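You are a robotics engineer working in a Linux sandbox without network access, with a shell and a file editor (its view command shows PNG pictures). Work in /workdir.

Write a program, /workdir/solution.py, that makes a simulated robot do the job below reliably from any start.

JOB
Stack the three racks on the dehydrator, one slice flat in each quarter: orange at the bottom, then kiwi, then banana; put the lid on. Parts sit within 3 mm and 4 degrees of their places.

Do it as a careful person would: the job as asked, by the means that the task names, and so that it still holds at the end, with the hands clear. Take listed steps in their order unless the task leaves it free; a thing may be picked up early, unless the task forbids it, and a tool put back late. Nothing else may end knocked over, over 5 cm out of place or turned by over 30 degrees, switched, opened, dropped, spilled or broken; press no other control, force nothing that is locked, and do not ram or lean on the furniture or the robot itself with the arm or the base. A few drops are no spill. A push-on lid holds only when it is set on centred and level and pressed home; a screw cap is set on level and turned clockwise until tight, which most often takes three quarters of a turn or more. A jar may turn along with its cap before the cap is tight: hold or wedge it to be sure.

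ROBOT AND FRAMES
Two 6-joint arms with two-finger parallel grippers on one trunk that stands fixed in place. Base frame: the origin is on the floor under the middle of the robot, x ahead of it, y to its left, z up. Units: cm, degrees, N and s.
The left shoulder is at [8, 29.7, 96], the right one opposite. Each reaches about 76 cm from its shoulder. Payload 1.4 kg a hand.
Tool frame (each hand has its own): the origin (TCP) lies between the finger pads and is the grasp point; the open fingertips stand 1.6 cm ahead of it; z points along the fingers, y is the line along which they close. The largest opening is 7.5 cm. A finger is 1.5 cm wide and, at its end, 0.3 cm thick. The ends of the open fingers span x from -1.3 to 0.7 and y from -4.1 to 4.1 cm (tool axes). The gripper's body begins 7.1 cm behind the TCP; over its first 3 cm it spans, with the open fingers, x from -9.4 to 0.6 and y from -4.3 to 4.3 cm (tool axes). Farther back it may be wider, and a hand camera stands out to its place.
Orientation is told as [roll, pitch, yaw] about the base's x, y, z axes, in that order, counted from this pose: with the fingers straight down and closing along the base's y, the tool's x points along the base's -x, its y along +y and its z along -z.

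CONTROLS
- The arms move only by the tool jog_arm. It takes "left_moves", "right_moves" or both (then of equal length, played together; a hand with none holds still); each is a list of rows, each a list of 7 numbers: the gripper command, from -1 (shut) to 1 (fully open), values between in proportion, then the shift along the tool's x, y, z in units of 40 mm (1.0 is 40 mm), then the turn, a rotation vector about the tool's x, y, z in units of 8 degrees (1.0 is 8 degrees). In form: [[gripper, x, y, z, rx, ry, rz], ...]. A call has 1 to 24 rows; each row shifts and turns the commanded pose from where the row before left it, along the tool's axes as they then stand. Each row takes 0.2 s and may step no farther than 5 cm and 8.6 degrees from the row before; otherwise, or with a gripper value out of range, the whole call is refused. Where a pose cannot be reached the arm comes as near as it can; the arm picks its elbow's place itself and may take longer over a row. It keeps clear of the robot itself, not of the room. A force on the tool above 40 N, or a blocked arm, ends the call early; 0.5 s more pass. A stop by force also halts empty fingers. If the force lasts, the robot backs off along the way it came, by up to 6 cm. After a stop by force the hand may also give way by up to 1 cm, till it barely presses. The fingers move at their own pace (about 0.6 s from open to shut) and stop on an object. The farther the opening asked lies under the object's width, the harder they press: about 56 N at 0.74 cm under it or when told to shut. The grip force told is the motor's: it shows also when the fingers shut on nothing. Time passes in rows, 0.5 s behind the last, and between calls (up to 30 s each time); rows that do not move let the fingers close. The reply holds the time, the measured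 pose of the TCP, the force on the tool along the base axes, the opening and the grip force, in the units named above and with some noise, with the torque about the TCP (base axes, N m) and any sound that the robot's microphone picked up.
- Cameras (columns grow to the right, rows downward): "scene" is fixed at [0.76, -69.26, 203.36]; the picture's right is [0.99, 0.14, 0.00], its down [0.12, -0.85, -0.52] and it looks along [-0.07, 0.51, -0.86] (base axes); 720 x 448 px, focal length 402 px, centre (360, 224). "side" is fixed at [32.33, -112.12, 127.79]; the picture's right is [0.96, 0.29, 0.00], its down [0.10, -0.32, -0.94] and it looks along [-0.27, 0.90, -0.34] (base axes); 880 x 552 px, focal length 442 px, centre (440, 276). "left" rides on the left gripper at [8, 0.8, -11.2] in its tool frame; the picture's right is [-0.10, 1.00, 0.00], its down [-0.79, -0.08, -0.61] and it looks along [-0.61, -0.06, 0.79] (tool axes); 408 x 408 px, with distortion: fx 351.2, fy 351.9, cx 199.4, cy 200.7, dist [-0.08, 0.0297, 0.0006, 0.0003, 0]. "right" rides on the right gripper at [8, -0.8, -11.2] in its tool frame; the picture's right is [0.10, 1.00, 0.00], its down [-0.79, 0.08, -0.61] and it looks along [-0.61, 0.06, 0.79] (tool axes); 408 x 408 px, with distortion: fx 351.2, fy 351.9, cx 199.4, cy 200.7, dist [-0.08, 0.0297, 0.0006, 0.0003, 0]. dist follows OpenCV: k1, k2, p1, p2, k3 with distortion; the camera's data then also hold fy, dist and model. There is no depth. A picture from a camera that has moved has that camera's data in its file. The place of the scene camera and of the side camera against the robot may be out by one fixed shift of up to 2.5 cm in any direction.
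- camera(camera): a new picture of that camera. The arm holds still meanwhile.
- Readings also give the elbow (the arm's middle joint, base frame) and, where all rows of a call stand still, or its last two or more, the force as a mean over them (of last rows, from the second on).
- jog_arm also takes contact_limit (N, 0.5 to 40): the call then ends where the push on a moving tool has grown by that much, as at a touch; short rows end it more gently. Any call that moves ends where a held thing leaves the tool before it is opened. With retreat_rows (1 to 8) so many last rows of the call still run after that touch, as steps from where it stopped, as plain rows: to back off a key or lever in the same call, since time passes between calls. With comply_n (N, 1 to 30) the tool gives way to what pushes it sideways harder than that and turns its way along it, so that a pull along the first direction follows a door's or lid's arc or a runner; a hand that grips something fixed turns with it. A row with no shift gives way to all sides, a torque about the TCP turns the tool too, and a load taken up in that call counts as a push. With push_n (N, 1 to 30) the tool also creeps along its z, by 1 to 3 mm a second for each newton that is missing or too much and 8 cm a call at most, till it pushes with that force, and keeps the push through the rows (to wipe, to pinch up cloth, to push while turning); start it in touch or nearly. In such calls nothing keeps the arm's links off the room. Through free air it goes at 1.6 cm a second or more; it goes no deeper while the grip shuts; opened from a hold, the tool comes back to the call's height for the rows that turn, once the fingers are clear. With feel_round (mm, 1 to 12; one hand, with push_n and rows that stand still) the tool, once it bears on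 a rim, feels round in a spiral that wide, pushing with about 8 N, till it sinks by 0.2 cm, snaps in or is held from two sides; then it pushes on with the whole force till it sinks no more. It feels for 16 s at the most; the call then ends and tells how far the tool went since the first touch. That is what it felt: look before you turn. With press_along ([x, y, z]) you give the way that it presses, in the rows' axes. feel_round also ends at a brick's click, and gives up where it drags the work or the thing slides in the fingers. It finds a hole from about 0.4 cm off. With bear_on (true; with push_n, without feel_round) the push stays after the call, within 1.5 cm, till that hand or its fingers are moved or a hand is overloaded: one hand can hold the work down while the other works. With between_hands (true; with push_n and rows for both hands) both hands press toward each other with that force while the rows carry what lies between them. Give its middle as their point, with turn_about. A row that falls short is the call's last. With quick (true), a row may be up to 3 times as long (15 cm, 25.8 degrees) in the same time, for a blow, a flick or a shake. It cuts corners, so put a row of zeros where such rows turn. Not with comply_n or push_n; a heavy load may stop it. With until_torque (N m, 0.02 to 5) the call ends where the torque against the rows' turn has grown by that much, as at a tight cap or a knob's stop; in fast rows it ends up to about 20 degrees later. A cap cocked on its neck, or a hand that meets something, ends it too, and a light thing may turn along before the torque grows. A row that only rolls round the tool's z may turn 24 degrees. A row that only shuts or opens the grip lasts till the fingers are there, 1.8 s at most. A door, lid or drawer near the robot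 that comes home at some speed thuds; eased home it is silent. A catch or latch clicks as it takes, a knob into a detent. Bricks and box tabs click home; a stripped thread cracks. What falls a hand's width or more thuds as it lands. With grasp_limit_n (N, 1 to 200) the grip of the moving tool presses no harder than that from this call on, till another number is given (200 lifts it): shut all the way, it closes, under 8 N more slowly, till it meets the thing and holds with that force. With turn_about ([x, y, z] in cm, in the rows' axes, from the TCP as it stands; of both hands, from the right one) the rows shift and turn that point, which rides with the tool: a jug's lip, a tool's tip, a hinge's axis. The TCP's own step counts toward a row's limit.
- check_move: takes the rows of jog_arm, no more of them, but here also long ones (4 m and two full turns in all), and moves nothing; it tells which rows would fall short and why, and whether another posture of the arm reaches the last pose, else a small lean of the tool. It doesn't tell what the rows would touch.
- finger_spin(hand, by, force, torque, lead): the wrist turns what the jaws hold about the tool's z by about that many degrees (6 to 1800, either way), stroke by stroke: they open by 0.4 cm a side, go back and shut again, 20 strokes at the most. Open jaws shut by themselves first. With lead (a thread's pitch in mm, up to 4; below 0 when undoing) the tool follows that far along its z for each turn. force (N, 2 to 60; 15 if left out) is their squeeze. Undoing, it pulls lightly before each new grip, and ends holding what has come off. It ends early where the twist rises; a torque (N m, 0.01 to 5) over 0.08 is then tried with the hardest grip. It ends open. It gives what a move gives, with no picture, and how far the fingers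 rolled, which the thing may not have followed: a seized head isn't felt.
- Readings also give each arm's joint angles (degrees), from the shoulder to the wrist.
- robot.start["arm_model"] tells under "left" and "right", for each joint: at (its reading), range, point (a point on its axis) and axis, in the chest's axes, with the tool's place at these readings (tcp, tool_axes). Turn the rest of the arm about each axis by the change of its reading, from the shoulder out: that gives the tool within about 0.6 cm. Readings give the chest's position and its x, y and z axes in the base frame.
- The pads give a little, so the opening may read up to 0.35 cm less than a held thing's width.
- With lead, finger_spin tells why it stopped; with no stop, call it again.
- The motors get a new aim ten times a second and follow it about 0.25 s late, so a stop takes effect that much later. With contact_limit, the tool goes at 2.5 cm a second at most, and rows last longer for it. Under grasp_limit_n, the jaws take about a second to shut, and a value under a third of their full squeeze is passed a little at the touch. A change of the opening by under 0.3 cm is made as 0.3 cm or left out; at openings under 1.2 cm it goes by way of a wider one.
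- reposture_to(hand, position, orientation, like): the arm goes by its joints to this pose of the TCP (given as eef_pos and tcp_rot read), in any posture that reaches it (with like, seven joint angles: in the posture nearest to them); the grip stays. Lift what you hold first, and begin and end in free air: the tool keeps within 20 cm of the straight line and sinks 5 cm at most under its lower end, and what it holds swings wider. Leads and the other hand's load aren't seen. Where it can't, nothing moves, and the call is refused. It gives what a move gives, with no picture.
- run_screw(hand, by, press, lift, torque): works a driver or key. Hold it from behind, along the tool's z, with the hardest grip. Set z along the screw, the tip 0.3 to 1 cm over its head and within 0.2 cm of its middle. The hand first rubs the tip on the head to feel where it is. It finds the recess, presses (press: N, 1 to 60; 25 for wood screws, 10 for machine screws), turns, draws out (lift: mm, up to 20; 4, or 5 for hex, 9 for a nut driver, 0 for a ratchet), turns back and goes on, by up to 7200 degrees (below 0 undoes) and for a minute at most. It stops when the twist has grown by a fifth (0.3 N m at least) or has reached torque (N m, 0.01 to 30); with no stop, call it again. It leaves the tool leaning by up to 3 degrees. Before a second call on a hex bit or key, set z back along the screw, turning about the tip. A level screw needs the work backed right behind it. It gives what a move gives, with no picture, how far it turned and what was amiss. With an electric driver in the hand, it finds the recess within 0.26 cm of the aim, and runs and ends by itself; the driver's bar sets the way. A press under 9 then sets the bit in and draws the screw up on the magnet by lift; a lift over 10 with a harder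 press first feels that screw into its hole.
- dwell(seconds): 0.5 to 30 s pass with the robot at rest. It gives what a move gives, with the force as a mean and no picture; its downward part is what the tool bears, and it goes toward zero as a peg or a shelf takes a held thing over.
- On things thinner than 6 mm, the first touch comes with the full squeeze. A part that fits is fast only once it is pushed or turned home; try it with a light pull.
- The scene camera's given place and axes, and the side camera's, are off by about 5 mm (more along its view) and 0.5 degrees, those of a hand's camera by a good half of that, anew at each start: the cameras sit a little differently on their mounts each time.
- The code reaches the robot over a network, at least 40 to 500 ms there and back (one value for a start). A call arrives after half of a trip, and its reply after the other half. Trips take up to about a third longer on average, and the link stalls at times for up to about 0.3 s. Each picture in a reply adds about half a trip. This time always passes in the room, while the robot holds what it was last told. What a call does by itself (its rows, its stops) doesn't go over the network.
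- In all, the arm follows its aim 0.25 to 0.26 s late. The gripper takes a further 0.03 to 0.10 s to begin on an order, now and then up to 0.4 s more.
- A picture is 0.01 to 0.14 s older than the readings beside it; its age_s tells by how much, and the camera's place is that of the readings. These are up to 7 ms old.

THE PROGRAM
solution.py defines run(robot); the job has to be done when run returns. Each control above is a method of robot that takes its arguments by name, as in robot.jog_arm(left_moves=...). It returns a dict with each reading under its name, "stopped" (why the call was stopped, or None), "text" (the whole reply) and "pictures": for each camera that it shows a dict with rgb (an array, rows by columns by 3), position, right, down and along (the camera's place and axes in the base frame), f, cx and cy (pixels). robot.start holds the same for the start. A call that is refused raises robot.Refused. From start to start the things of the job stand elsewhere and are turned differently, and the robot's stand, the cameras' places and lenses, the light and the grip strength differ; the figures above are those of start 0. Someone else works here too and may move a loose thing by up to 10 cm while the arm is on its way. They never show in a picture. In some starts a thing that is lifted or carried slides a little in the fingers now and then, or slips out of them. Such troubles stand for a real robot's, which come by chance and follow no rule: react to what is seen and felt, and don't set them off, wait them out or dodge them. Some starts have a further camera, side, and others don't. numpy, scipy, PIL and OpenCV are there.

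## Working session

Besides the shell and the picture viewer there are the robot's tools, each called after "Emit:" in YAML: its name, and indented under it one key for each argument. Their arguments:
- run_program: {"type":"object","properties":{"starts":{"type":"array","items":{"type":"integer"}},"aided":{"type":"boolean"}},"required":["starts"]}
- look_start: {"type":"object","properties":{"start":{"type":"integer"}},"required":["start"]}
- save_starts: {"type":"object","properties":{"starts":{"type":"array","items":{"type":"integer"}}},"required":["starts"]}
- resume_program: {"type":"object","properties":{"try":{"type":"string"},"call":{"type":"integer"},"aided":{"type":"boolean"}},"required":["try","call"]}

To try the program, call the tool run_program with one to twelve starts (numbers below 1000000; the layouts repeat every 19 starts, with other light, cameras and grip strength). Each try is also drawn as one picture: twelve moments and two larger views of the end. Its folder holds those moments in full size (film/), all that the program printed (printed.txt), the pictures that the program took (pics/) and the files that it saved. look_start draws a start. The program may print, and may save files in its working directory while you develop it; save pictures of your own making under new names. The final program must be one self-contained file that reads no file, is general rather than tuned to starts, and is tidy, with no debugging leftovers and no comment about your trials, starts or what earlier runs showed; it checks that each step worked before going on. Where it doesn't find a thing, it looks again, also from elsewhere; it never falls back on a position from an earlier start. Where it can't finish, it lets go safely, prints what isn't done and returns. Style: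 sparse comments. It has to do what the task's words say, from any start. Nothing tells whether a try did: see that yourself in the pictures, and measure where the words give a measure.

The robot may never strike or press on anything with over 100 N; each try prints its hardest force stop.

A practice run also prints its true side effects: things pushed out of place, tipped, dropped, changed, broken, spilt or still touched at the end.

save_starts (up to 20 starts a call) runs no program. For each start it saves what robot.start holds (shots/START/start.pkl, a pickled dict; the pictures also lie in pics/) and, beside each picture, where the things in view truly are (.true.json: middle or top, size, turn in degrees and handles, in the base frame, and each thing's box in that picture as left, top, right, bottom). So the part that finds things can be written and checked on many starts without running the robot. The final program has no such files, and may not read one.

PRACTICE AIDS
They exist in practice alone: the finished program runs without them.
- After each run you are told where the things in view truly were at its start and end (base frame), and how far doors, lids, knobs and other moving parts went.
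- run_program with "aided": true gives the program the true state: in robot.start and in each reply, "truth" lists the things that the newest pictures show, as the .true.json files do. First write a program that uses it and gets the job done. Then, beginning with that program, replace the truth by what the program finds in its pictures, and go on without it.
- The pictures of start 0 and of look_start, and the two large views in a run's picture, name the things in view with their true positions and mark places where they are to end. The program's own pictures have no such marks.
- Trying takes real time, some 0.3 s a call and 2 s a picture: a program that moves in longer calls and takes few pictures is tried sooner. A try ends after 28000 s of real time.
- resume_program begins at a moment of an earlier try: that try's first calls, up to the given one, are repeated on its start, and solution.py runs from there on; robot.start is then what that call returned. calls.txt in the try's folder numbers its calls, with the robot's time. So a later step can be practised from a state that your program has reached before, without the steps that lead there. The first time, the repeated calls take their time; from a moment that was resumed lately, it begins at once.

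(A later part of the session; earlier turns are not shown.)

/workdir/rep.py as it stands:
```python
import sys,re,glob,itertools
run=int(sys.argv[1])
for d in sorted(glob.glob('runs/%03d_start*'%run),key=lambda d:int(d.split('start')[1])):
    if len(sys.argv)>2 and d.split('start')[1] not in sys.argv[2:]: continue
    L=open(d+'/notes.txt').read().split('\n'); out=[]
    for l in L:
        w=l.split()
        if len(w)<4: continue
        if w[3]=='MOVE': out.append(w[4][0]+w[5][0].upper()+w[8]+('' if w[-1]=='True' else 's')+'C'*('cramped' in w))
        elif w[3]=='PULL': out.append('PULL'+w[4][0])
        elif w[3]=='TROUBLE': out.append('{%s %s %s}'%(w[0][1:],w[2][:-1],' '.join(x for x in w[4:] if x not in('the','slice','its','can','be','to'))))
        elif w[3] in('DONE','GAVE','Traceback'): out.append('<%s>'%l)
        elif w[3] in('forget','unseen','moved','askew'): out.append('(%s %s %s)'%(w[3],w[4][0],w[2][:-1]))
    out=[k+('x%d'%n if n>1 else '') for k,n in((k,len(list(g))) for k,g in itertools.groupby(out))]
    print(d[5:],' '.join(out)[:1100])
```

Emit:
run_program:
  starts: [0,1,2,5,6,7,9,10,13,14]
  aided: true

```text
start 0: the program ran to its end; ended at 528 s after 290 calls; force stops 0; side effects: none; picture: runs/032_start0/film.png
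truly, at the start (base frame, cm): dehydrator base middle [49.5, 28.6, 78.2], turned 95.0 degrees; drying rack middle [44.2, 48.3, 76.0], turned -81.0 degrees; orange slice middle [55.4, 11.0, 75.0], turned 97.0 degrees; orange slice middle [56.3, 3.7, 75.0], turned 147.0 degrees; orange slice middle [57.2, -3.7, 75.0], turned -163.0 degrees; orange slice middle [69.5, -11.7, 74.5], turned -106.0 degrees; drying rack middle [65.8, 59.0, 76.0], turned -84.0 degrees; kiwi slice middle [48.4, 10.2, 75.0], turned 97.0 degrees; kiwi slice middle [49.3, 2.8, 75.0], turned 147.0 degrees; kiwi slice middle [50.2, -4.5, 75.0], turned -163.0 degrees; kiwi slice middle [51.2, -11.9, 75.0], turned -113.0 degrees; drying rack middle [40.6, 77.7, 76.0], turned -77.0 degrees; banana slice middle [40.7, 6.4, 75.1], turned 14.0 degrees; banana slice middle [41.4, 0.5, 75.1], turned 44.0 degrees; banana slice middle [44.3, -5.3, 75.1], turned -163.0 degrees; banana slice middle [45.2, -12.6, 75.1], turned -113.0 degrees
truly, at the end (base frame, cm): dehydrator base middle [59.0, 28.6, 78.2], turned 97.0 degrees; drying rack middle [59.1, 28.6, 83.8], turned -83.0 degrees; orange slice middle [55.4, 11.0, 75.0], turned 97.0 degrees; orange slice middle [56.3, 3.7, 75.0], turned 147.0 degrees; orange slice middle [57.2, -3.7, 75.0], turned -163.0 degrees; orange slice middle [69.5, -11.7, 74.5], turned -106.0 degrees; drying rack middle [59.1, 28.7, 90.4], turned -82.0 degrees; kiwi slice middle [48.4, 10.2, 75.0], turned 97.0 degrees; kiwi slice middle [49.3, 2.8, 75.0], turned 147.0 degrees; kiwi slice middle [50.2, -4.5, 75.0], turned -163.0 degrees; kiwi slice middle [51.2, -11.9, 75.0], turned -113.0 degrees; drying rack middle [59.1, 28.6, 87.1], turned -83.0 degrees; banana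 slice middle [40.7, 6.4, 75.1], turned 14.0 degrees; banana slice middle [41.4, 0.5, 75.1], turned 44.0 degrees; banana slice middle [44.3, -5.3, 75.1], turned -163.0 degrees; banana slice middle [45.2, -12.6, 75.1], turned -113.0 degrees
gave up the lid is out of reach

start 1: the program ran to its end; ended at 571 s after 283 calls; force stops 0; side effects: none; picture: runs/032_start1/film.png
truly, at the start (base frame, cm): dehydrator base middle [50.6, 27.7, 78.2], turned -89.0 degrees; drying rack middle [48.6, 51.5, 76.0], turned -94.0 degrees; orange slice middle [56.1, 9.2, 75.0], turned 87.0 degrees; orange slice middle [55.8, 1.8, 75.0], turned 137.0 degrees; orange slice middle [55.4, -5.6, 75.0], turned -173.0 degrees; orange slice middle [55.0, -13.0, 75.0], turned -123.0 degrees; drying rack middle [72.8, 58.5, 76.0], turned -177.0 degrees; kiwi slice middle [49.1, 9.6, 75.0], turned 87.0 degrees; kiwi slice middle [48.8, 2.2, 75.0], turned 137.0 degrees; kiwi slice middle [48.4, -5.2, 75.0], turned -173.0 degrees; kiwi slice middle [48.0, -12.6, 75.0], turned -123.0 degrees; drying rack middle [49.1, 74.2, 76.0], turned -15.0 degrees; banana slice middle [43.2, 9.9, 75.1], turned 87.0 degrees; banana slice middle [42.8, 2.5, 75.1], turned 137.0 degrees; banana slice middle [42.4, -4.9, 75.1], turned -173.0 degrees; banana slice middle [42.0, -12.3, 75.1], turned -123.0 degrees
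truly, at the end (base frame, cm): dehydrator base middle [50.6, 27.7, 78.2], turned -89.0 degrees; drying rack middle [50.7, 27.6, 83.8], turned -89.0 degrees; orange slice middle [56.1, 9.2, 75.0], turned 87.0 degrees; orange slice middle [55.8, 1.8, 75.0], turned 137.0 degrees; orange slice middle [55.4, -5.6, 75.0], turned -173.0 degrees; orange slice middle [55.0, -13.0, 75.0], turned -123.0 degrees; drying rack middle [50.7, 27.6, 90.4], turned -179.0 degrees; kiwi slice middle [49.1, 9.6, 75.0], turned 87.0 degrees; kiwi slice middle [48.8, 2.2, 75.0], turned 137.0 degrees; kiwi slice middle [48.4, -5.2, 75.0], turned -173.0 degrees; kiwi slice middle [48.0, -12.6, 75.0], turned -123.0 degrees; drying rack middle [50.6, 27.5, 87.1], turned -89.0 degrees; banana slice middle [43.2, 9.9, 75.1], turned 87.0 degrees; banana slice middle [42.8, 2.5, 75.1], turned 137.0 degrees; banana slice middle [42.4, -4.9, 75.1], turned -173.0 degrees; banana slice middle [42.0, -12.3, 75.1], turned -123.0 degrees
gave up the lid is out of reach

start 2: the program ran to its end; ended at 683 s after 393 calls; force stops 0; side effects: none; picture: runs/032_start2/film.png
truly, at the start (base frame, cm): dehydrator base middle [38.4, 40.6, 78.2], turned -48.0 degrees; drying rack middle [21.3, 57.2, 76.0], turned -62.0 degrees; orange slice middle [50.5, 27.2, 75.0], turned 122.0 degrees; orange slice middle [54.4, 20.9, 75.0], turned 172.0 degrees; orange slice middle [58.3, 14.6, 75.0], turned -138.0 degrees; orange slice middle [62.1, 8.3, 75.0], turned -88.0 degrees; drying rack middle [40.4, 68.1, 76.0], turned 39.0 degrees; kiwi slice middle [44.6, 23.5, 75.0], turned 122.0 degrees; kiwi slice middle [48.4, 17.2, 75.0], turned 172.0 degrees; kiwi slice middle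 [52.3, 10.9, 75.0], turned -138.0 degrees; kiwi slice middle [56.2, 4.6, 75.0], turned -88.0 degrees; drying rack middle [10.2, 79.5, 76.0], turned 106.0 degrees; banana slice middle [39.4, 20.4, 75.1], turned 122.0 degrees; banana slice middle [43.3, 14.1, 75.1], turned 172.0 degrees; banana slice middle [47.2, 7.8, 75.1], turned -138.0 degrees; banana slice middle [51.1, 1.5, 75.1], turned -88.0 degrees
truly, at the end (base frame, cm): dehydrator base middle [38.4, 40.6, 78.2], turned -48.0 degrees; drying rack middle [38.4, 40.6, 87.1], turned 132.0 degrees; orange slice middle [50.5, 27.2, 75.0], turned 122.0 degrees; orange slice middle [54.4, 20.9, 75.0], turned 172.0 degrees; orange slice middle [58.3, 14.6, 75.0], turned -138.0 degrees; orange slice middle [62.1, 8.3, 75.0], turned -88.0 degrees; drying rack middle [38.5, 40.5, 90.4], turned 42.0 degrees; kiwi slice middle [44.6, 23.5, 75.0], turned 122.0 degrees; kiwi slice middle [48.4, 17.2, 75.0], turned 172.0 degrees; kiwi slice middle [52.3, 10.9, 75.0], turned -138.0 degrees; kiwi slice middle [56.2, 4.6, 75.0], turned -88.0 degrees; drying rack middle [38.5, 40.6, 83.8], turned -48.0 degrees; banana slice middle [39.4, 20.4, 75.1], turned 122.0 degrees; banana slice middle [43.3, 14.1, 75.1], turned 172.0 degrees; banana slice middle [47.2, 7.8, 75.1], turned -138.0 degrees; banana slice middle [51.1, 1.5, 75.1], turned -88.0 degrees
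gave up the fingers missed the lid

start 5: the program ran to its end; ended at 630 s after 349 calls; force stops 0; side effects: none; picture: runs/032_start5/film.png
truly, at the start (base frame, cm): dehydrator base middle [44.5, 38.1, 78.2], turned -112.0 degrees; drying rack middle [46.8, 61.3, 76.0], turned -99.0 degrees; orange slice middle [45.8, 20.4, 75.0], turned 79.0 degrees; orange slice middle [44.4, 13.2, 75.0], turned 129.0 degrees; orange slice middle [43.0, 5.9, 75.0], turned 179.0 degrees; orange slice middle [50.8, -6.6, 74.5], turned 113.0 degrees; drying rack middle [70.3, 64.1, 76.0], turned 12.0 degrees; kiwi slice middle [38.9, 21.8, 75.0], turned 79.0 degrees; kiwi slice middle [37.5, 14.5, 75.0], turned 129.0 degrees; kiwi slice middle [36.1, 7.2, 75.0], turned 179.0 degrees; kiwi slice middle [34.7, 0.0, 75.0], turned -131.0 degrees; drying rack middle [48.8, 84.8, 76.0], turned -169.0 degrees; banana slice middle [33.1, 22.9, 75.1], turned 79.0 degrees; banana slice middle [31.7, 15.6, 75.1], turned 129.0 degrees; banana slice middle [30.2, 8.4, 75.1], turned 179.0 degrees; banana slice middle [28.8, 1.1, 75.1], turned -131.0 degrees
truly, at the end (base frame, cm): dehydrator base middle [44.5, 38.1, 78.2], turned -112.0 degrees; drying rack middle [44.5, 38.2, 83.8], turned 158.0 degrees; orange slice middle [45.6, 20.7, 75.0], turned 80.0 degrees; orange slice middle [44.3, 13.2, 75.0], turned 126.0 degrees; orange slice middle [42.9, 6.0, 75.0], turned -179.0 degrees; orange slice middle [50.8, -6.6, 74.5], turned 113.0 degrees; drying rack middle [44.4, 38.3, 87.1], turned -113.0 degrees; kiwi slice middle [38.9, 21.8, 75.0], turned 79.0 degrees; kiwi slice middle [37.5, 14.5, 75.0], turned 129.0 degrees; kiwi slice middle [36.1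, 7.2, 75.0], turned 179.0 degrees; kiwi slice middle [34.7, 0.0, 75.0], turned -131.0 degrees; drying rack middle [44.4, 38.2, 90.4], turned 157.0 degrees; banana slice middle [33.0, 22.9, 75.1], turned 79.0 degrees; banana slice middle [31.6, 15.6, 75.1], turned 129.0 degrees; banana slice middle [30.2, 8.4, 75.1], turned 179.0 degrees; banana slice middle [28.8, 1.1, 75.1], turned -131.0 degrees

start 6: the program ran to its end; ended at 507 s after 280 calls; force stops 0; side effects: none; picture: runs/032_start6/film.png
truly, at the start (base frame, cm): dehydrator base middle [53.6, 19.1, 78.2], turned -82.0 degrees; drying rack middle [47.8, 40.6, 76.0], turned -86.0 degrees; orange slice middle [57.2, 1.4, 75.0], turned 92.0 degrees; orange slice middle [57.5, -6.0, 75.0], turned 142.0 degrees; orange slice middle [57.7, -13.3, 75.0], turned -168.0 degrees; orange slice middle [58.0, -20.7, 75.0], turned -118.0 degrees; drying rack middle [72.1, 43.9, 76.0], turned 17.0 degrees; kiwi slice middle [50.2, 1.2, 75.0], turned 92.0 degrees; kiwi slice middle [50.5, -6.2, 75.0], turned 142.0 degrees; kiwi slice middle [50.7, -13.6, 75.0], turned -168.0 degrees; kiwi slice middle [51.0, -21.0, 75.0], turned -118.0 degrees; drying rack middle [46.9, 62.8, 76.0], turned -101.0 degrees; banana slice middle [44.2, 1.0, 75.1], turned 92.0 degrees; banana slice middle [44.5, -6.4, 75.1], turned 142.0 degrees; banana slice middle [44.7, -13.8, 75.1], turned -168.0 degrees; banana slice middle [45.0, -21.2, 75.1], turned -118.0 degrees
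truly, at the end (base frame, cm): dehydrator base middle [53.6, 19.1, 78.2], turned -82.0 degrees; drying rack middle [53.6, 19.0, 83.8], turned -172.0 degrees; orange slice middle [57.2, 1.4, 75.0], turned 92.0 degrees; orange slice middle [57.5, -6.0, 75.0], turned 142.0 degrees; orange slice middle [57.7, -13.3, 75.0], turned -168.0 degrees; orange slice middle [58.0, -20.7, 75.0], turned -118.0 degrees; drying rack middle [53.7, 19.1, 90.4], turned 8.0 degrees; kiwi slice middle [50.2, 1.2, 75.0], turned 92.0 degrees; kiwi slice middle [50.5, -6.2, 75.0], turned 142.0 degrees; kiwi slice middle [50.7, -13.6, 75.0], turned -168.0 degrees; kiwi slice middle [51.0, -21.0, 75.0], turned -118.0 degrees; drying rack middle [53.6, 19.0, 87.1], turned 98.0 degrees; banana slice middle [44.2, 1.0, 75.1], turned 92.0 degrees; banana slice middle [44.5, -6.4, 75.1], turned 142.0 degrees; banana slice middle [44.7, -13.8, 75.1], turned -168.0 degrees; banana slice middle [45.0, -21.2, 75.1], turned -118.0 degrees
gave up the lid is out of reach

start 7: the program ran to its end; ended at 610 s after 337 calls; force stops 0; side effects: none; picture: runs/032_start7/film.png
truly, at the start (base frame, cm): dehydrator base middle [55.0, 19.4, 78.2], turned -98.0 degrees; drying rack middle [53.1, 42.4, 76.0], turned -23.0 degrees; orange slice middle [56.0, 3.1, 75.0], turned 79.0 degrees; orange slice middle [54.5, -4.1, 75.0], turned 129.0 degrees; orange slice middle [53.1, -11.4, 75.0], turned 179.0 degrees; orange slice middle [60.8, -21.7, 74.5], turned -1.0 degrees; drying rack middle [76.8, 43.2, 76.0], turned -98.0 degrees; kiwi slice middle [49.1, 4.5, 75.0], turned 79.0 degrees; kiwi slice middle [47.7, -2.8, 75.0], turned 129.0 degrees; kiwi slice middle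 [46.2, -10.0, 75.0], turned 179.0 degrees; kiwi slice middle [44.8, -17.3, 75.0], turned -131.0 degrees; drying rack middle [59.4, 64.4, 76.0], turned -97.0 degrees; banana slice middle [43.0, 7.5, 75.1], turned 60.0 degrees; banana slice middle [41.6, 0.6, 75.1], turned -97.0 degrees; banana slice middle [40.4, -8.9, 75.1], turned 179.0 degrees; banana slice middle [38.9, -16.1, 75.1], turned -131.0 degrees
truly, at the end (base frame, cm): dehydrator base middle [55.0, 19.4, 78.2], turned -98.0 degrees; drying rack middle [55.1, 19.3, 83.8], turned -8.0 degrees; orange slice middle [56.0, 3.1, 75.0], turned 79.0 degrees; orange slice middle [54.5, -4.1, 75.0], turned 129.0 degrees; orange slice middle [53.1, -11.4, 75.0], turned 179.0 degrees; orange slice middle [60.8, -21.7, 74.5], turned -1.0 degrees; drying rack middle [55.0, 19.4, 90.4], turned -97.0 degrees; kiwi slice middle [49.1, 4.5, 75.0], turned 79.0 degrees; kiwi slice middle [47.7, -2.8, 75.0], turned 129.0 degrees; kiwi slice middle [46.2, -10.0, 75.0], turned 179.0 degrees; kiwi slice middle [44.8, -17.3, 75.0], turned -131.0 degrees; drying rack middle [55.0, 19.3, 87.1], turned -98.0 degrees; banana slice middle [43.0, 7.5, 75.1], turned 60.0 degrees; banana slice middle [41.6, 0.6, 75.1], turned -97.0 degrees; banana slice middle [40.4, -8.9, 75.1], turned 179.0 degrees; banana slice middle [38.9, -16.1, 75.1], turned -131.0 degrees
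gave up the lid is out of reach

start 9: the program ran to its end; ended at 611 s after 312 calls; force stops 0; side effects: none; picture: runs/032_start9/film.png
truly, at the start (base frame, cm): dehydrator base middle [40.5, 39.8, 78.2], turned -90.0 degrees; drying rack middle [43.2, 60.3, 76.0], turned -98.0 degrees; orange slice middle [46.3, 20.5, 75.0], turned 79.0 degrees; orange slice middle [44.9, 13.2, 75.0], turned 129.0 degrees; orange slice middle [43.6, 5.9, 75.0], turned 179.0 degrees; orange slice middle [42.2, -1.3, 75.0], turned -131.0 degrees; drying rack middle [64.8, 63.0, 76.0], turned -98.0 degrees; kiwi slice middle [39.4, 21.8, 75.0], turned 79.0 degrees; kiwi slice middle [38.1, 14.5, 75.0], turned 129.0 degrees; kiwi slice middle [36.7, 7.2, 75.0], turned 179.0 degrees; kiwi slice middle [35.3, -0.1, 75.0], turned -131.0 degrees; drying rack middle [45.1, 81.2, 76.0], turned -99.0 degrees; banana slice middle [33.5, 22.9, 75.1], turned 79.0 degrees; banana slice middle [32.2, 15.6, 75.1], turned 129.0 degrees; banana slice middle [30.8, 8.3, 75.1], turned 179.0 degrees; banana slice middle [29.4, 1.0, 75.1], turned -131.0 degrees
truly, at the end (base frame, cm): dehydrator base middle [40.5, 39.8, 78.2], turned -90.0 degrees; drying rack middle [40.5, 39.7, 83.8], turned 180.0 degrees; orange slice middle [46.3, 20.5, 75.0], turned 79.0 degrees; orange slice middle [44.9, 13.2, 75.0], turned 129.0 degrees; orange slice middle [43.6, 5.9, 75.0], turned 179.0 degrees; orange slice middle [42.2, -1.3, 75.0], turned -131.0 degrees; drying rack middle [40.5, 39.7, 90.4], turned -90.0 degrees; kiwi slice middle [39.4, 21.8, 75.0], turned 79.0 degrees; kiwi slice middle [38.1, 14.5, 75.0], turned 129.0 degrees; kiwi slice middle [36.7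, 7.2, 75.0], turned 179.0 degrees; kiwi slice middle [35.3, -0.1, 75.0], turned -131.0 degrees; drying rack middle [40.6, 39.6, 87.1], turned 180.0 degrees; banana slice middle [33.5, 22.9, 75.1], turned 79.0 degrees; banana slice middle [32.2, 15.6, 75.1], turned 129.0 degrees; banana slice middle [30.8, 8.3, 75.1], turned 179.0 degrees; dehydrator lid middle [40.4, 39.8, 93.6], turned 180.0 degrees

start 10: the program ran to its end; ended at 630 s after 302 calls; force stops 0; side effects: none; picture: runs/032_start10/film.png
truly, at the start (base frame, cm): dehydrator base middle [55.4, 7.8, 78.2], turned -81.0 degrees; drying rack middle [49.2, 34.2, 76.0], turned -96.0 degrees; orange slice middle [55.2, -9.3, 75.0], turned 87.0 degrees; orange slice middle [54.8, -16.6, 75.0], turned 137.0 degrees; orange slice middle [54.4, -24.0, 75.0], turned -173.0 degrees; orange slice middle [54.0, -31.4, 75.0], turned -123.0 degrees; drying rack middle [72.2, 32.1, 76.0], turned -88.0 degrees; kiwi slice middle [48.3, -8.9, 75.0], turned 87.0 degrees; kiwi slice middle [47.8, -16.2, 75.0], turned 137.0 degrees; kiwi slice middle [47.4, -23.6, 75.0], turned -173.0 degrees; kiwi slice middle [47.0, -31.0, 75.0], turned -123.0 degrees; drying rack middle [52.2, 58.2, 76.0], turned -134.0 degrees; banana slice middle [42.3, -8.5, 75.1], turned 87.0 degrees; banana slice middle [39.6, -17.8, 75.1], turned 58.0 degrees; banana slice middle [41.4, -23.3, 75.1], turned -173.0 degrees; banana slice middle [40.5, -28.5, 75.1], turned -97.0 degrees
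truly, at the end (base frame, cm): dehydrator base middle [55.4, 7.8, 78.2], turned -81.0 degrees; drying rack middle [55.5, 7.7, 83.8], turned -171.0 degrees; orange slice middle [55.2, -9.3, 75.0], turned 87.0 degrees; orange slice middle [54.8, -16.6, 75.0], turned 137.0 degrees; orange slice middle [54.4, -24.0, 75.0], turned -173.0 degrees; orange slice middle [54.0, -31.4, 75.0], turned -123.0 degrees; drying rack middle [55.4, 7.8, 90.4], turned -171.0 degrees; kiwi slice middle [48.3, -8.9, 75.0], turned 87.0 degrees; kiwi slice middle [47.8, -16.2, 75.0], turned 137.0 degrees; kiwi slice middle [47.4, -23.6, 75.0], turned -173.0 degrees; kiwi slice middle [47.0, -31.0, 75.0], turned -123.0 degrees; drying rack middle [55.4, 7.7, 87.1], turned -171.0 degrees; banana slice middle [42.3, -8.5, 75.1], turned 87.0 degrees; banana slice middle [39.6, -17.8, 75.1], turned 58.0 degrees; banana slice middle [41.4, -23.3, 75.1], turned -173.0 degrees; banana slice middle [40.5, -28.5, 75.1], turned -97.0 degrees
gave up the lid is out of reach

start 13: the program ran to its end; ended at 716 s after 429 calls; force stops 0; side effects: none; picture: runs/032_start13/film.png
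truly, at the start (base frame, cm): dehydrator base middle [40.8, 37.3, 78.2], turned -99.0 degrees; drying rack middle [41.0, 58.1, 76.0], turned -92.0 degrees; orange slice middle [46.7, 19.7, 75.0], turned 85.0 degrees; orange slice middle [46.1, 12.3, 75.0], turned 135.0 degrees; orange slice middle [45.4, 4.9, 75.0], turned -175.0 degrees; orange slice middle [46.2, -3.6, 75.0], turned -155.0 degrees; drying rack middle [63.2, 63.6, 76.0], turned -99.0 degrees; kiwi slice middle [39.7, 20.3, 75.0], turned 85.0 degrees; kiwi slice middle [39.1, 12.9, 75.0], turned 135.0 degrees; kiwi slice middle [38.5, 5.6, 75.0], turned -175.0 degrees; kiwi slice middle [37.8, -1.8, 75.0], turned -125.0 degrees; drying rack middle [43.6, 78.7, 76.0], turned -94.0 degrees; banana slice middle [33.8, 20.8, 75.1], turned 85.0 degrees; banana slice middle [33.1, 13.4, 75.1], turned 135.0 degrees; banana slice middle [32.5, 6.1, 75.1], turned -175.0 degrees; banana slice middle [31.9, -1.3, 75.1], turned -125.0 degrees
truly, at the end (base frame, cm): dehydrator base middle [40.8, 37.3, 78.2], turned -99.0 degrees; drying rack middle [40.9, 37.3, 83.8], turned -99.0 degrees; orange slice middle [46.4, 20.8, 75.0], turned 86.0 degrees; orange slice middle [46.1, 12.3, 75.0], turned 135.0 degrees; orange slice middle [45.4, 4.9, 75.0], turned -175.0 degrees; orange slice middle [46.2, -3.6, 75.0], turned -155.0 degrees; drying rack middle [40.8, 37.2, 90.4], turned -99.0 degrees; kiwi slice middle [39.7, 20.3, 75.0], turned 85.0 degrees; kiwi slice middle [39.1, 12.9, 75.0], turned 135.0 degrees; kiwi slice middle [38.5, 5.6, 75.0], turned -175.0 degrees; kiwi slice middle [37.8, -1.8, 75.0], turned -125.0 degrees; drying rack middle [40.9, 37.2, 87.1], turned -99.0 degrees; banana slice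 middle [33.8, 20.8, 75.1], turned 85.0 degrees; banana slice middle [33.1, 13.4, 75.1], turned 135.0 degrees; banana slice middle [32.5, 6.1, 75.1], turned -175.0 degrees; banana slice middle [31.9, -1.3, 75.1], turned -125.0 degrees
gave up the fingers missed the lid

start 14: the program ran to its end; ended at 645 s after 370 calls; force stops 0; side effects: none; picture: runs/032_start14/film.png
truly, at the start (base frame, cm): dehydrator base middle [55.0, 11.9, 78.2], turned 1.0 degrees; drying rack middle [50.8, 35.0, 76.0], turned -98.0 degrees; orange slice middle [53.9, -13.0, 75.0], turned 131.0 degrees; orange slice middle [52.7, -20.3, 75.0], turned -179.0 degrees; orange slice middle [51.6, -27.6, 75.0], turned -129.0 degrees; drying rack middle [74.9, 34.9, 76.0], turned 81.0 degrees; kiwi slice middle [48.1, -4.6, 75.0], turned 81.0 degrees; kiwi slice middle [46.9, -11.9, 75.0], turned 131.0 degrees; kiwi slice middle [45.8, -19.2, 75.0], turned -179.0 degrees; kiwi slice middle [44.7, -26.6, 75.0], turned -129.0 degrees; drying rack middle [56.1, 54.7, 76.0], turned -99.0 degrees; banana slice middle [42.1, -3.7, 75.1], turned 81.0 degrees; banana slice middle [41.0, -11.0, 75.1], turned 131.0 degrees; banana slice middle [39.9, -18.3, 75.1], turned -179.0 degrees; banana slice middle [38.8, -25.7, 75.1], turned -129.0 degrees; dehydrator lid middle [74.0, -23.0, 75.9], turned 88.0 degrees
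truly, at the end (base frame, cm): dehydrator base middle [58.7, 14.4, 78.2], turned 0.0 degrees; drying rack middle [58.7, 14.3, 87.1], turned 180.0 degrees; orange slice middle [55.0, -5.7, 75.0], turned 81.0 degrees; orange slice middle [53.9, -13.0, 75.0], turned 131.0 degrees; orange slice middle [52.7, -20.3, 75.0], turned -179.0 degrees; orange slice middle [51.6, -27.6, 75.0], turned -129.0 degrees; drying rack middle [58.7, 14.3, 90.4], turned 90.0 degrees; kiwi slice middle [46.9, -11.9, 75.0], turned 131.0 degrees; kiwi slice middle [45.8, -19.2, 75.0], turned -179.0 degrees; kiwi slice middle [44.7, -26.6, 75.0], turned -129.0 degrees; drying rack middle [58.7, 14.3, 83.8], turned -90.0 degrees; banana slice middle [42.1, -3.7, 75.1], turned 81.0 degrees; banana slice middle [41.0, -11.0, 75.1], turned 131.0 degrees; banana slice middle [39.9, -18.3, 75.1], turned -179.0 degrees; banana slice middle [38.8, -25.7, 75.1], turned -129.0 degrees; dehydrator lid middle [66.5, -28.9, 75.9], turned 86.0 degrees
gave up the lid is out of reach
```

```bash
cd /workdir && ls && wc -l src/*.py && python3 rep.py 32 | head -150
```

```text
__pycache__
a1.py
a10.py
a11.py
a12.py
a13.py
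a14.py
a2.py
a3.py
a4.py
a5.py
a6.py
a7.py
a8.py
a9.py
b1.py
b10.py
b11.py
b12.py
b13.py
b14.py
b15.py
b16.py
b17.py
b2.py
b3.py
b4.py
b5.py
b6.py
b7.py
b8.py
b9.py
build.sh
c1.py
c2.py
c3.py
c4.py
cache
cal14.pkl
ck.py
cues.pkl
cues2.pkl
d1.py
dry.py
dryall.sh
ds.py
ds16.pkl
e1.py
e2.py
e3.py
e4.py
e5.py
e6.py
e7.py
ed.py
f1.py
f2.py
f3.py
fin.py
final.py
g1.py
g2.py
g3.py
g4.py
g5.py
g6.py
h1.py
h2.py
h3.py
inrack.pkl
lint.py
mk.sh
mv.py
mv2.py
mv3.py
o16.txt
o23.txt
off.py
p1.py
pics
r1.py
r2.py
r3.py
r4.py
r5.py
r6.py
r7.py
r8.py
r9.py
racks.pkl
rep.py
runs
sh.py
shots
sol_old.py
solution.py
src
src_026
src_027
src_029
src_bak1
src_bak2
st.py
st2.py
st3.py
st4.py
start0
t1.py
t2.py
t3.py
t30.py
t4.py
t41.py
t5.py
t6.py
t7.py
t8.py
t9.py
tools.py
top.py
v
   315 src/arm.py
    97 src/dbg.py
    26 src/exp1.py
    27 src/exp10.py
    17 src/exp11.py
    28 src/exp12.py
    13 src/exp13.py
    32 src/exp14.py
    32 src/exp15.py
    46 src/exp2.py
     1 src/exp20.py
    19 src/exp21.py
     4 src/exp22.py
    54 src/exp3.py
    11 src/exp4.py
     9 src/exp5.py
    17 src/exp6.py
    37 src/exp7.py
    49 src/exp8.py
    29 src/exp9.py
    47 src/exp_common.py
   100 src/find.py
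   497 src/job.py
    74 src/job0.py
   158 src/kin.py
    42 src/models.py
   284 src/parts.py
   142 src/plan.py
   137 src/room.py
   214 src/see.py
   350 src/table.py
  2908 total
032_start0 (moved d p3) rL28 {72 p26 INJECT 6.1 [-1.75 5.72 4.37]} {72 p26 injected} (askew r p27) (askew r p28) rL20s (askew r p29) rL28 rL32 {137 p40 INJECT 5.4 [0.94 5.19 7.4 ]} {137 p40 injected} (askew r p41) (askew r p42) rL28s (askew r p43) rL28 PULLr rL32 {214 p57 INJECT 15.5 [ 0.94 15.42 6.27]} {214 p57 injected} rL28 PULLlx2 {273 p74 lid is out of reach} {275 p75 lid is out of reach} {277 p76 lid is out of reach} {279 p77 lid is out of reach} {281 p78 lid is out of reach} {283 p79 lid is out of reach} {285 p80 lid is out of reach} {287 p81 lid is out of reach} {289 p82 lid is out of reach} <[289 522 p82] GAVE UP the lid is out of reach>
032_start1 rL12 {71 p26 INJECT 12.6 [ 0.59 12.53 4.29]} {71 p26 injected} rL12 rL28 {126 p39 INJECT 16.3 [ 3.58 15.68 7.45]} {126 p39 injected} rL8 PULLr rL28 {189 p54 INJECT 14.8 [ 5.54 13.48 6.14]} {189 p54 injected} rL16 PULLlx3 {266 p74 lid is out of reach} {268 p75 lid is out of reach} {270 p76 lid is out of reach} {272 p77 lid is out of reach} {274 p78 lid is out of reach} {276 p79 lid is out of reach} {278 p80 lid is out of reach} {280 p81 lid is out of reach} {282 p82 lid is out of reach} <[282 566 p82] GAVE UP the lid is out of reach>
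032_start2 rL12 {74 p26 INJECT 13.6 [ 7.62 11.24 4.29]} {74 p26 injected} (askew r p27) rL12 (askew r p29) rL4 (moved r p35) {107 p35 rack lies elsewhere} rL4 {123 p37 INJECT 11.0 [ -1.01 -10.85 9.53]} {123 p37 injected} rL8 rL12 {171 p49 INJECT 10.3 [-5.87 8.42 6.3 ]} {171 p49 injected} (askew r p50) (askew r p51) rL16s (askew r p52) rL16 lL56s lL12 {262 p68 INJECT 12.0 [ 5.9 10.21 8.62]} {262 p68 injected} (askew l p72) lL12 (askew l p74) {287 p74 fingers missed lid} lL12 (askew l p76) {300 p76 fingers missed lid} lL12 (askew l p78) {314 p78 fingers missed lid} lL12 (askew l p80) {329 p80 fingers missed lid} lL4 (askew l p82) {345 p82 fingers missed lid} lL28 (askew l p84) {360 p84 fingers missed lid} lL28 (askew l p86) {375 p86 fingers missed lid} lL0 (askew l p88) {391 p88 fingers missed lid} <[392 679 p88] GAVE UP the fingers missed the lid>
032_start5 rL16 {72 p26 INJECT 1.4 [1.2 0.03 4.35]} {72 p26 injected} (askew r p27) (askew r p28) rL28s (askew r p29) rL28 PULLr rL24 {147 p43 INJECT 5.4 [0.62 5.19 7.41]} {147 p43 injected} (askew r p44) (askew r p45) rL28s (askew r p46) rL24 PULLr rL28 {221 p60 INJECT 2.8 [-2.66 -0.34 6.18]} {221 p60 injected} (askew r p61) (askew r p62) rL24s (askew r p63) rL20 {259 p68 left arm was stopped on way} rL16 (moved r p71) {270 p71 rack lies elsewhere} rL16 lL28 {312 p79 INJECT 13.8 [10.82 -8.18 8.75]} {312 p79 injected} (askew l p83) (moved r p84) lL16 (askew l p85) <[348 626 p89] DONE>
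032_start6 rL20 {71 p26 INJECT 4.6 [1.77 4.29 4.35]} {71 p26 injected} (askew r p27) (askew r p28) rL52s (askew r p29) rL16 rL28 {135 p40 INJECT 11.9 [-11.29 3.35 7.53]} {135 p40 injected} rL20 PULLr rL28 {195 p55 INJECT 13.7 [ 6.47 11.84 6.11]} {195 p55 injected} rL24 PULLlx2 {263 p72 lid is out of reach} {265 p73 lid is out of reach} {267 p74 lid is out of reach} {269 p75 lid is out of reach} {271 p76 lid is out of reach} {273 p77 lid is out of reach} {275 p78 lid is out of reach} {277 p79 lid is out of reach} {279 p80 lid is out of reach} <[279 502 p80] GAVE UP the lid is out of reach>
032_start7 rL16 {70 p26 INJECT 4.1 [3.94 0.08 4.3 ]} {70 p26 injected} (askew r p27) (askew r p28) rL16s (askew r p29) rL16 rL36 {140 p40 INJECT 5.9 [ 5.41 -1.66 7.48]} {140 p40 injected} (askew r p41) (askew r p42) rL24s (askew r p43) rL20 (moved r p48) {169 p48 rack lies elsewhere} rL20 PULLr rL28 {219 p59 INJECT 2.8 [ 2.6 -0.79 6.1 ]} {219 p59 injected} (askew r p60) (askew r p61) rL24s (askew r p62) rL24 PULLlx2 {305 p78 lid is out of reach} PULLl {320 p82 lid is out of reach} {322 p83 lid is out of reach} {324 p84 lid is out of reach} {326 p85 lid is out of reach} {328 p86 lid is out of reach} {330 p87 lid is out of reach} {332 p88 lid is out of reach} {334 p89 lid is out of reach} {336 p90 lid is out of reach} <[336 604 p90] GAVE UP the lid is out of reach>
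032_start9 rL12 {74 p26 INJECT 2.4 [0.84 2.2 4.36]} {74 p26 injected} (askew r p27) (askew r p28) rL12s (askew r p29) rL12 rL40 {138 p40 INJECT 1.6 [0.64 1.21 7.46]} {138 p40 injected} (askew r p41) (askew r p42) rL48s (askew r p43) rL8 PULLr rL28 {213 p57 left arm was stopped on way} rL28 lL36 {259 p66 INJECT 7.0 [-3.99 -5.54 8.68]} {259 p66 injected} (askew l p67) (askew l p68) lL16s (askew l p69) lL12 <[311 607 p78] DONE>
032_start10 rL24 {80 p27 INJECT 3.0 [1.46 2.37 4.41]} {80 p27 injected} (askew r p28) (askew r p29) rL28s (askew r p30) rL24 rL28 {141 p41 left arm was stopped on way} rL28 rL40 {188 p50 INJECT 3.4 [2.48 2.14 6.3 ]} {188 p50 injected} (askew r p51) (askew r p52) rL32s (askew r p53) rL28 PULLlx3 {284 p72 lid is out of reach} {286 p73 lid is out of reach} {288 p74 lid is out of reach} {290 p75 lid is out of reach} {292 p76 lid is out of reach} {294 p77 lid is out of reach} {296 p78 lid is out of reach} {298 p79 lid is out of reach} {300 p80 lid is out of reach} <[300 622 p80] GAVE UP the lid is out of reach>
032_start13 rL12 {71 p26 INJECT 4.1 [ 3.85 -0.32 4.41]} {71 p26 injected} (askew r p27) (askew r p28) rL12s rL12 {105 p34 left arm was stopped on way} rL28 rL32 {155 p43 INJECT 5.7 [ 5.27 -1.73 7.57]} {155 p43 injected} (askew r p44) (askew r p45) rL48s (askew r p46) rL0 rL40 {221 p57 INJECT 3.8 [ 2.65 -2.31 6.16]} {221 p57 injected} (askew r p58) (askew r p59) rL8s (askew r p60) rL4 lL40 {285 p71 INJECT 12.7 [ -7.08 -10.28 8.65]} {285 p71 injected} (askew l p76) lL24 (askew l p78) {318 p79 lid slipped out} (askew l p80) lL20 (askew l p82) {332 p82 lid lies elsewhere} lL20 (askew l p84) {337 p84 lid lies elsewhere} lL28 (askew l p86) {357 p87 lid slipped out} (askew l p88) lL28 (askew l p90) {381 p90 fingers missed lid} lL28 (askew l p92) {394 p92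 fingers missed lid} lL20 (askew l p94) {413 p94 fingers missed lid} lL28 (askew l p96) {427 p96 fingers missed lid} <[427 708 p96] GAVE UP the fingers missed the lid>
032_start14 (moved d p1) (moved d p2) rL28 {70 p26 rack cannot put down as it is held} rL28 {93 p31 rack cannot put down as it is held} rL28 {118 p36 INJECT 5.6 [-2.08 5.19 4.37]} {118 p36 injected} (askew r p37) (askew r p38) rL32s (askew r p39) rL36 PULLb rL28 {217 p51 INJECT 14.8 [14.19 3.95 7.48]} {217 p51 injected} rL28 PULLr rL32 {279 p66 INJECT 15.2 [-14.86 2.6 6.13]} {279 p66 injected} rL32 PULLlx3 {353 p86 lid is out of reach} {355 p87 lid is out of reach} {357 p88 lid is out of reach} {359 p89 lid is out of reach} {361 p90 lid is out of reach} {363 p91 lid is out of reach} {365 p92 lid is out of reach} {367 p93 lid is out of reach} {369 p94 lid is out of reach} <[369 638 p94] GAVE UP the lid is out of reach>
```

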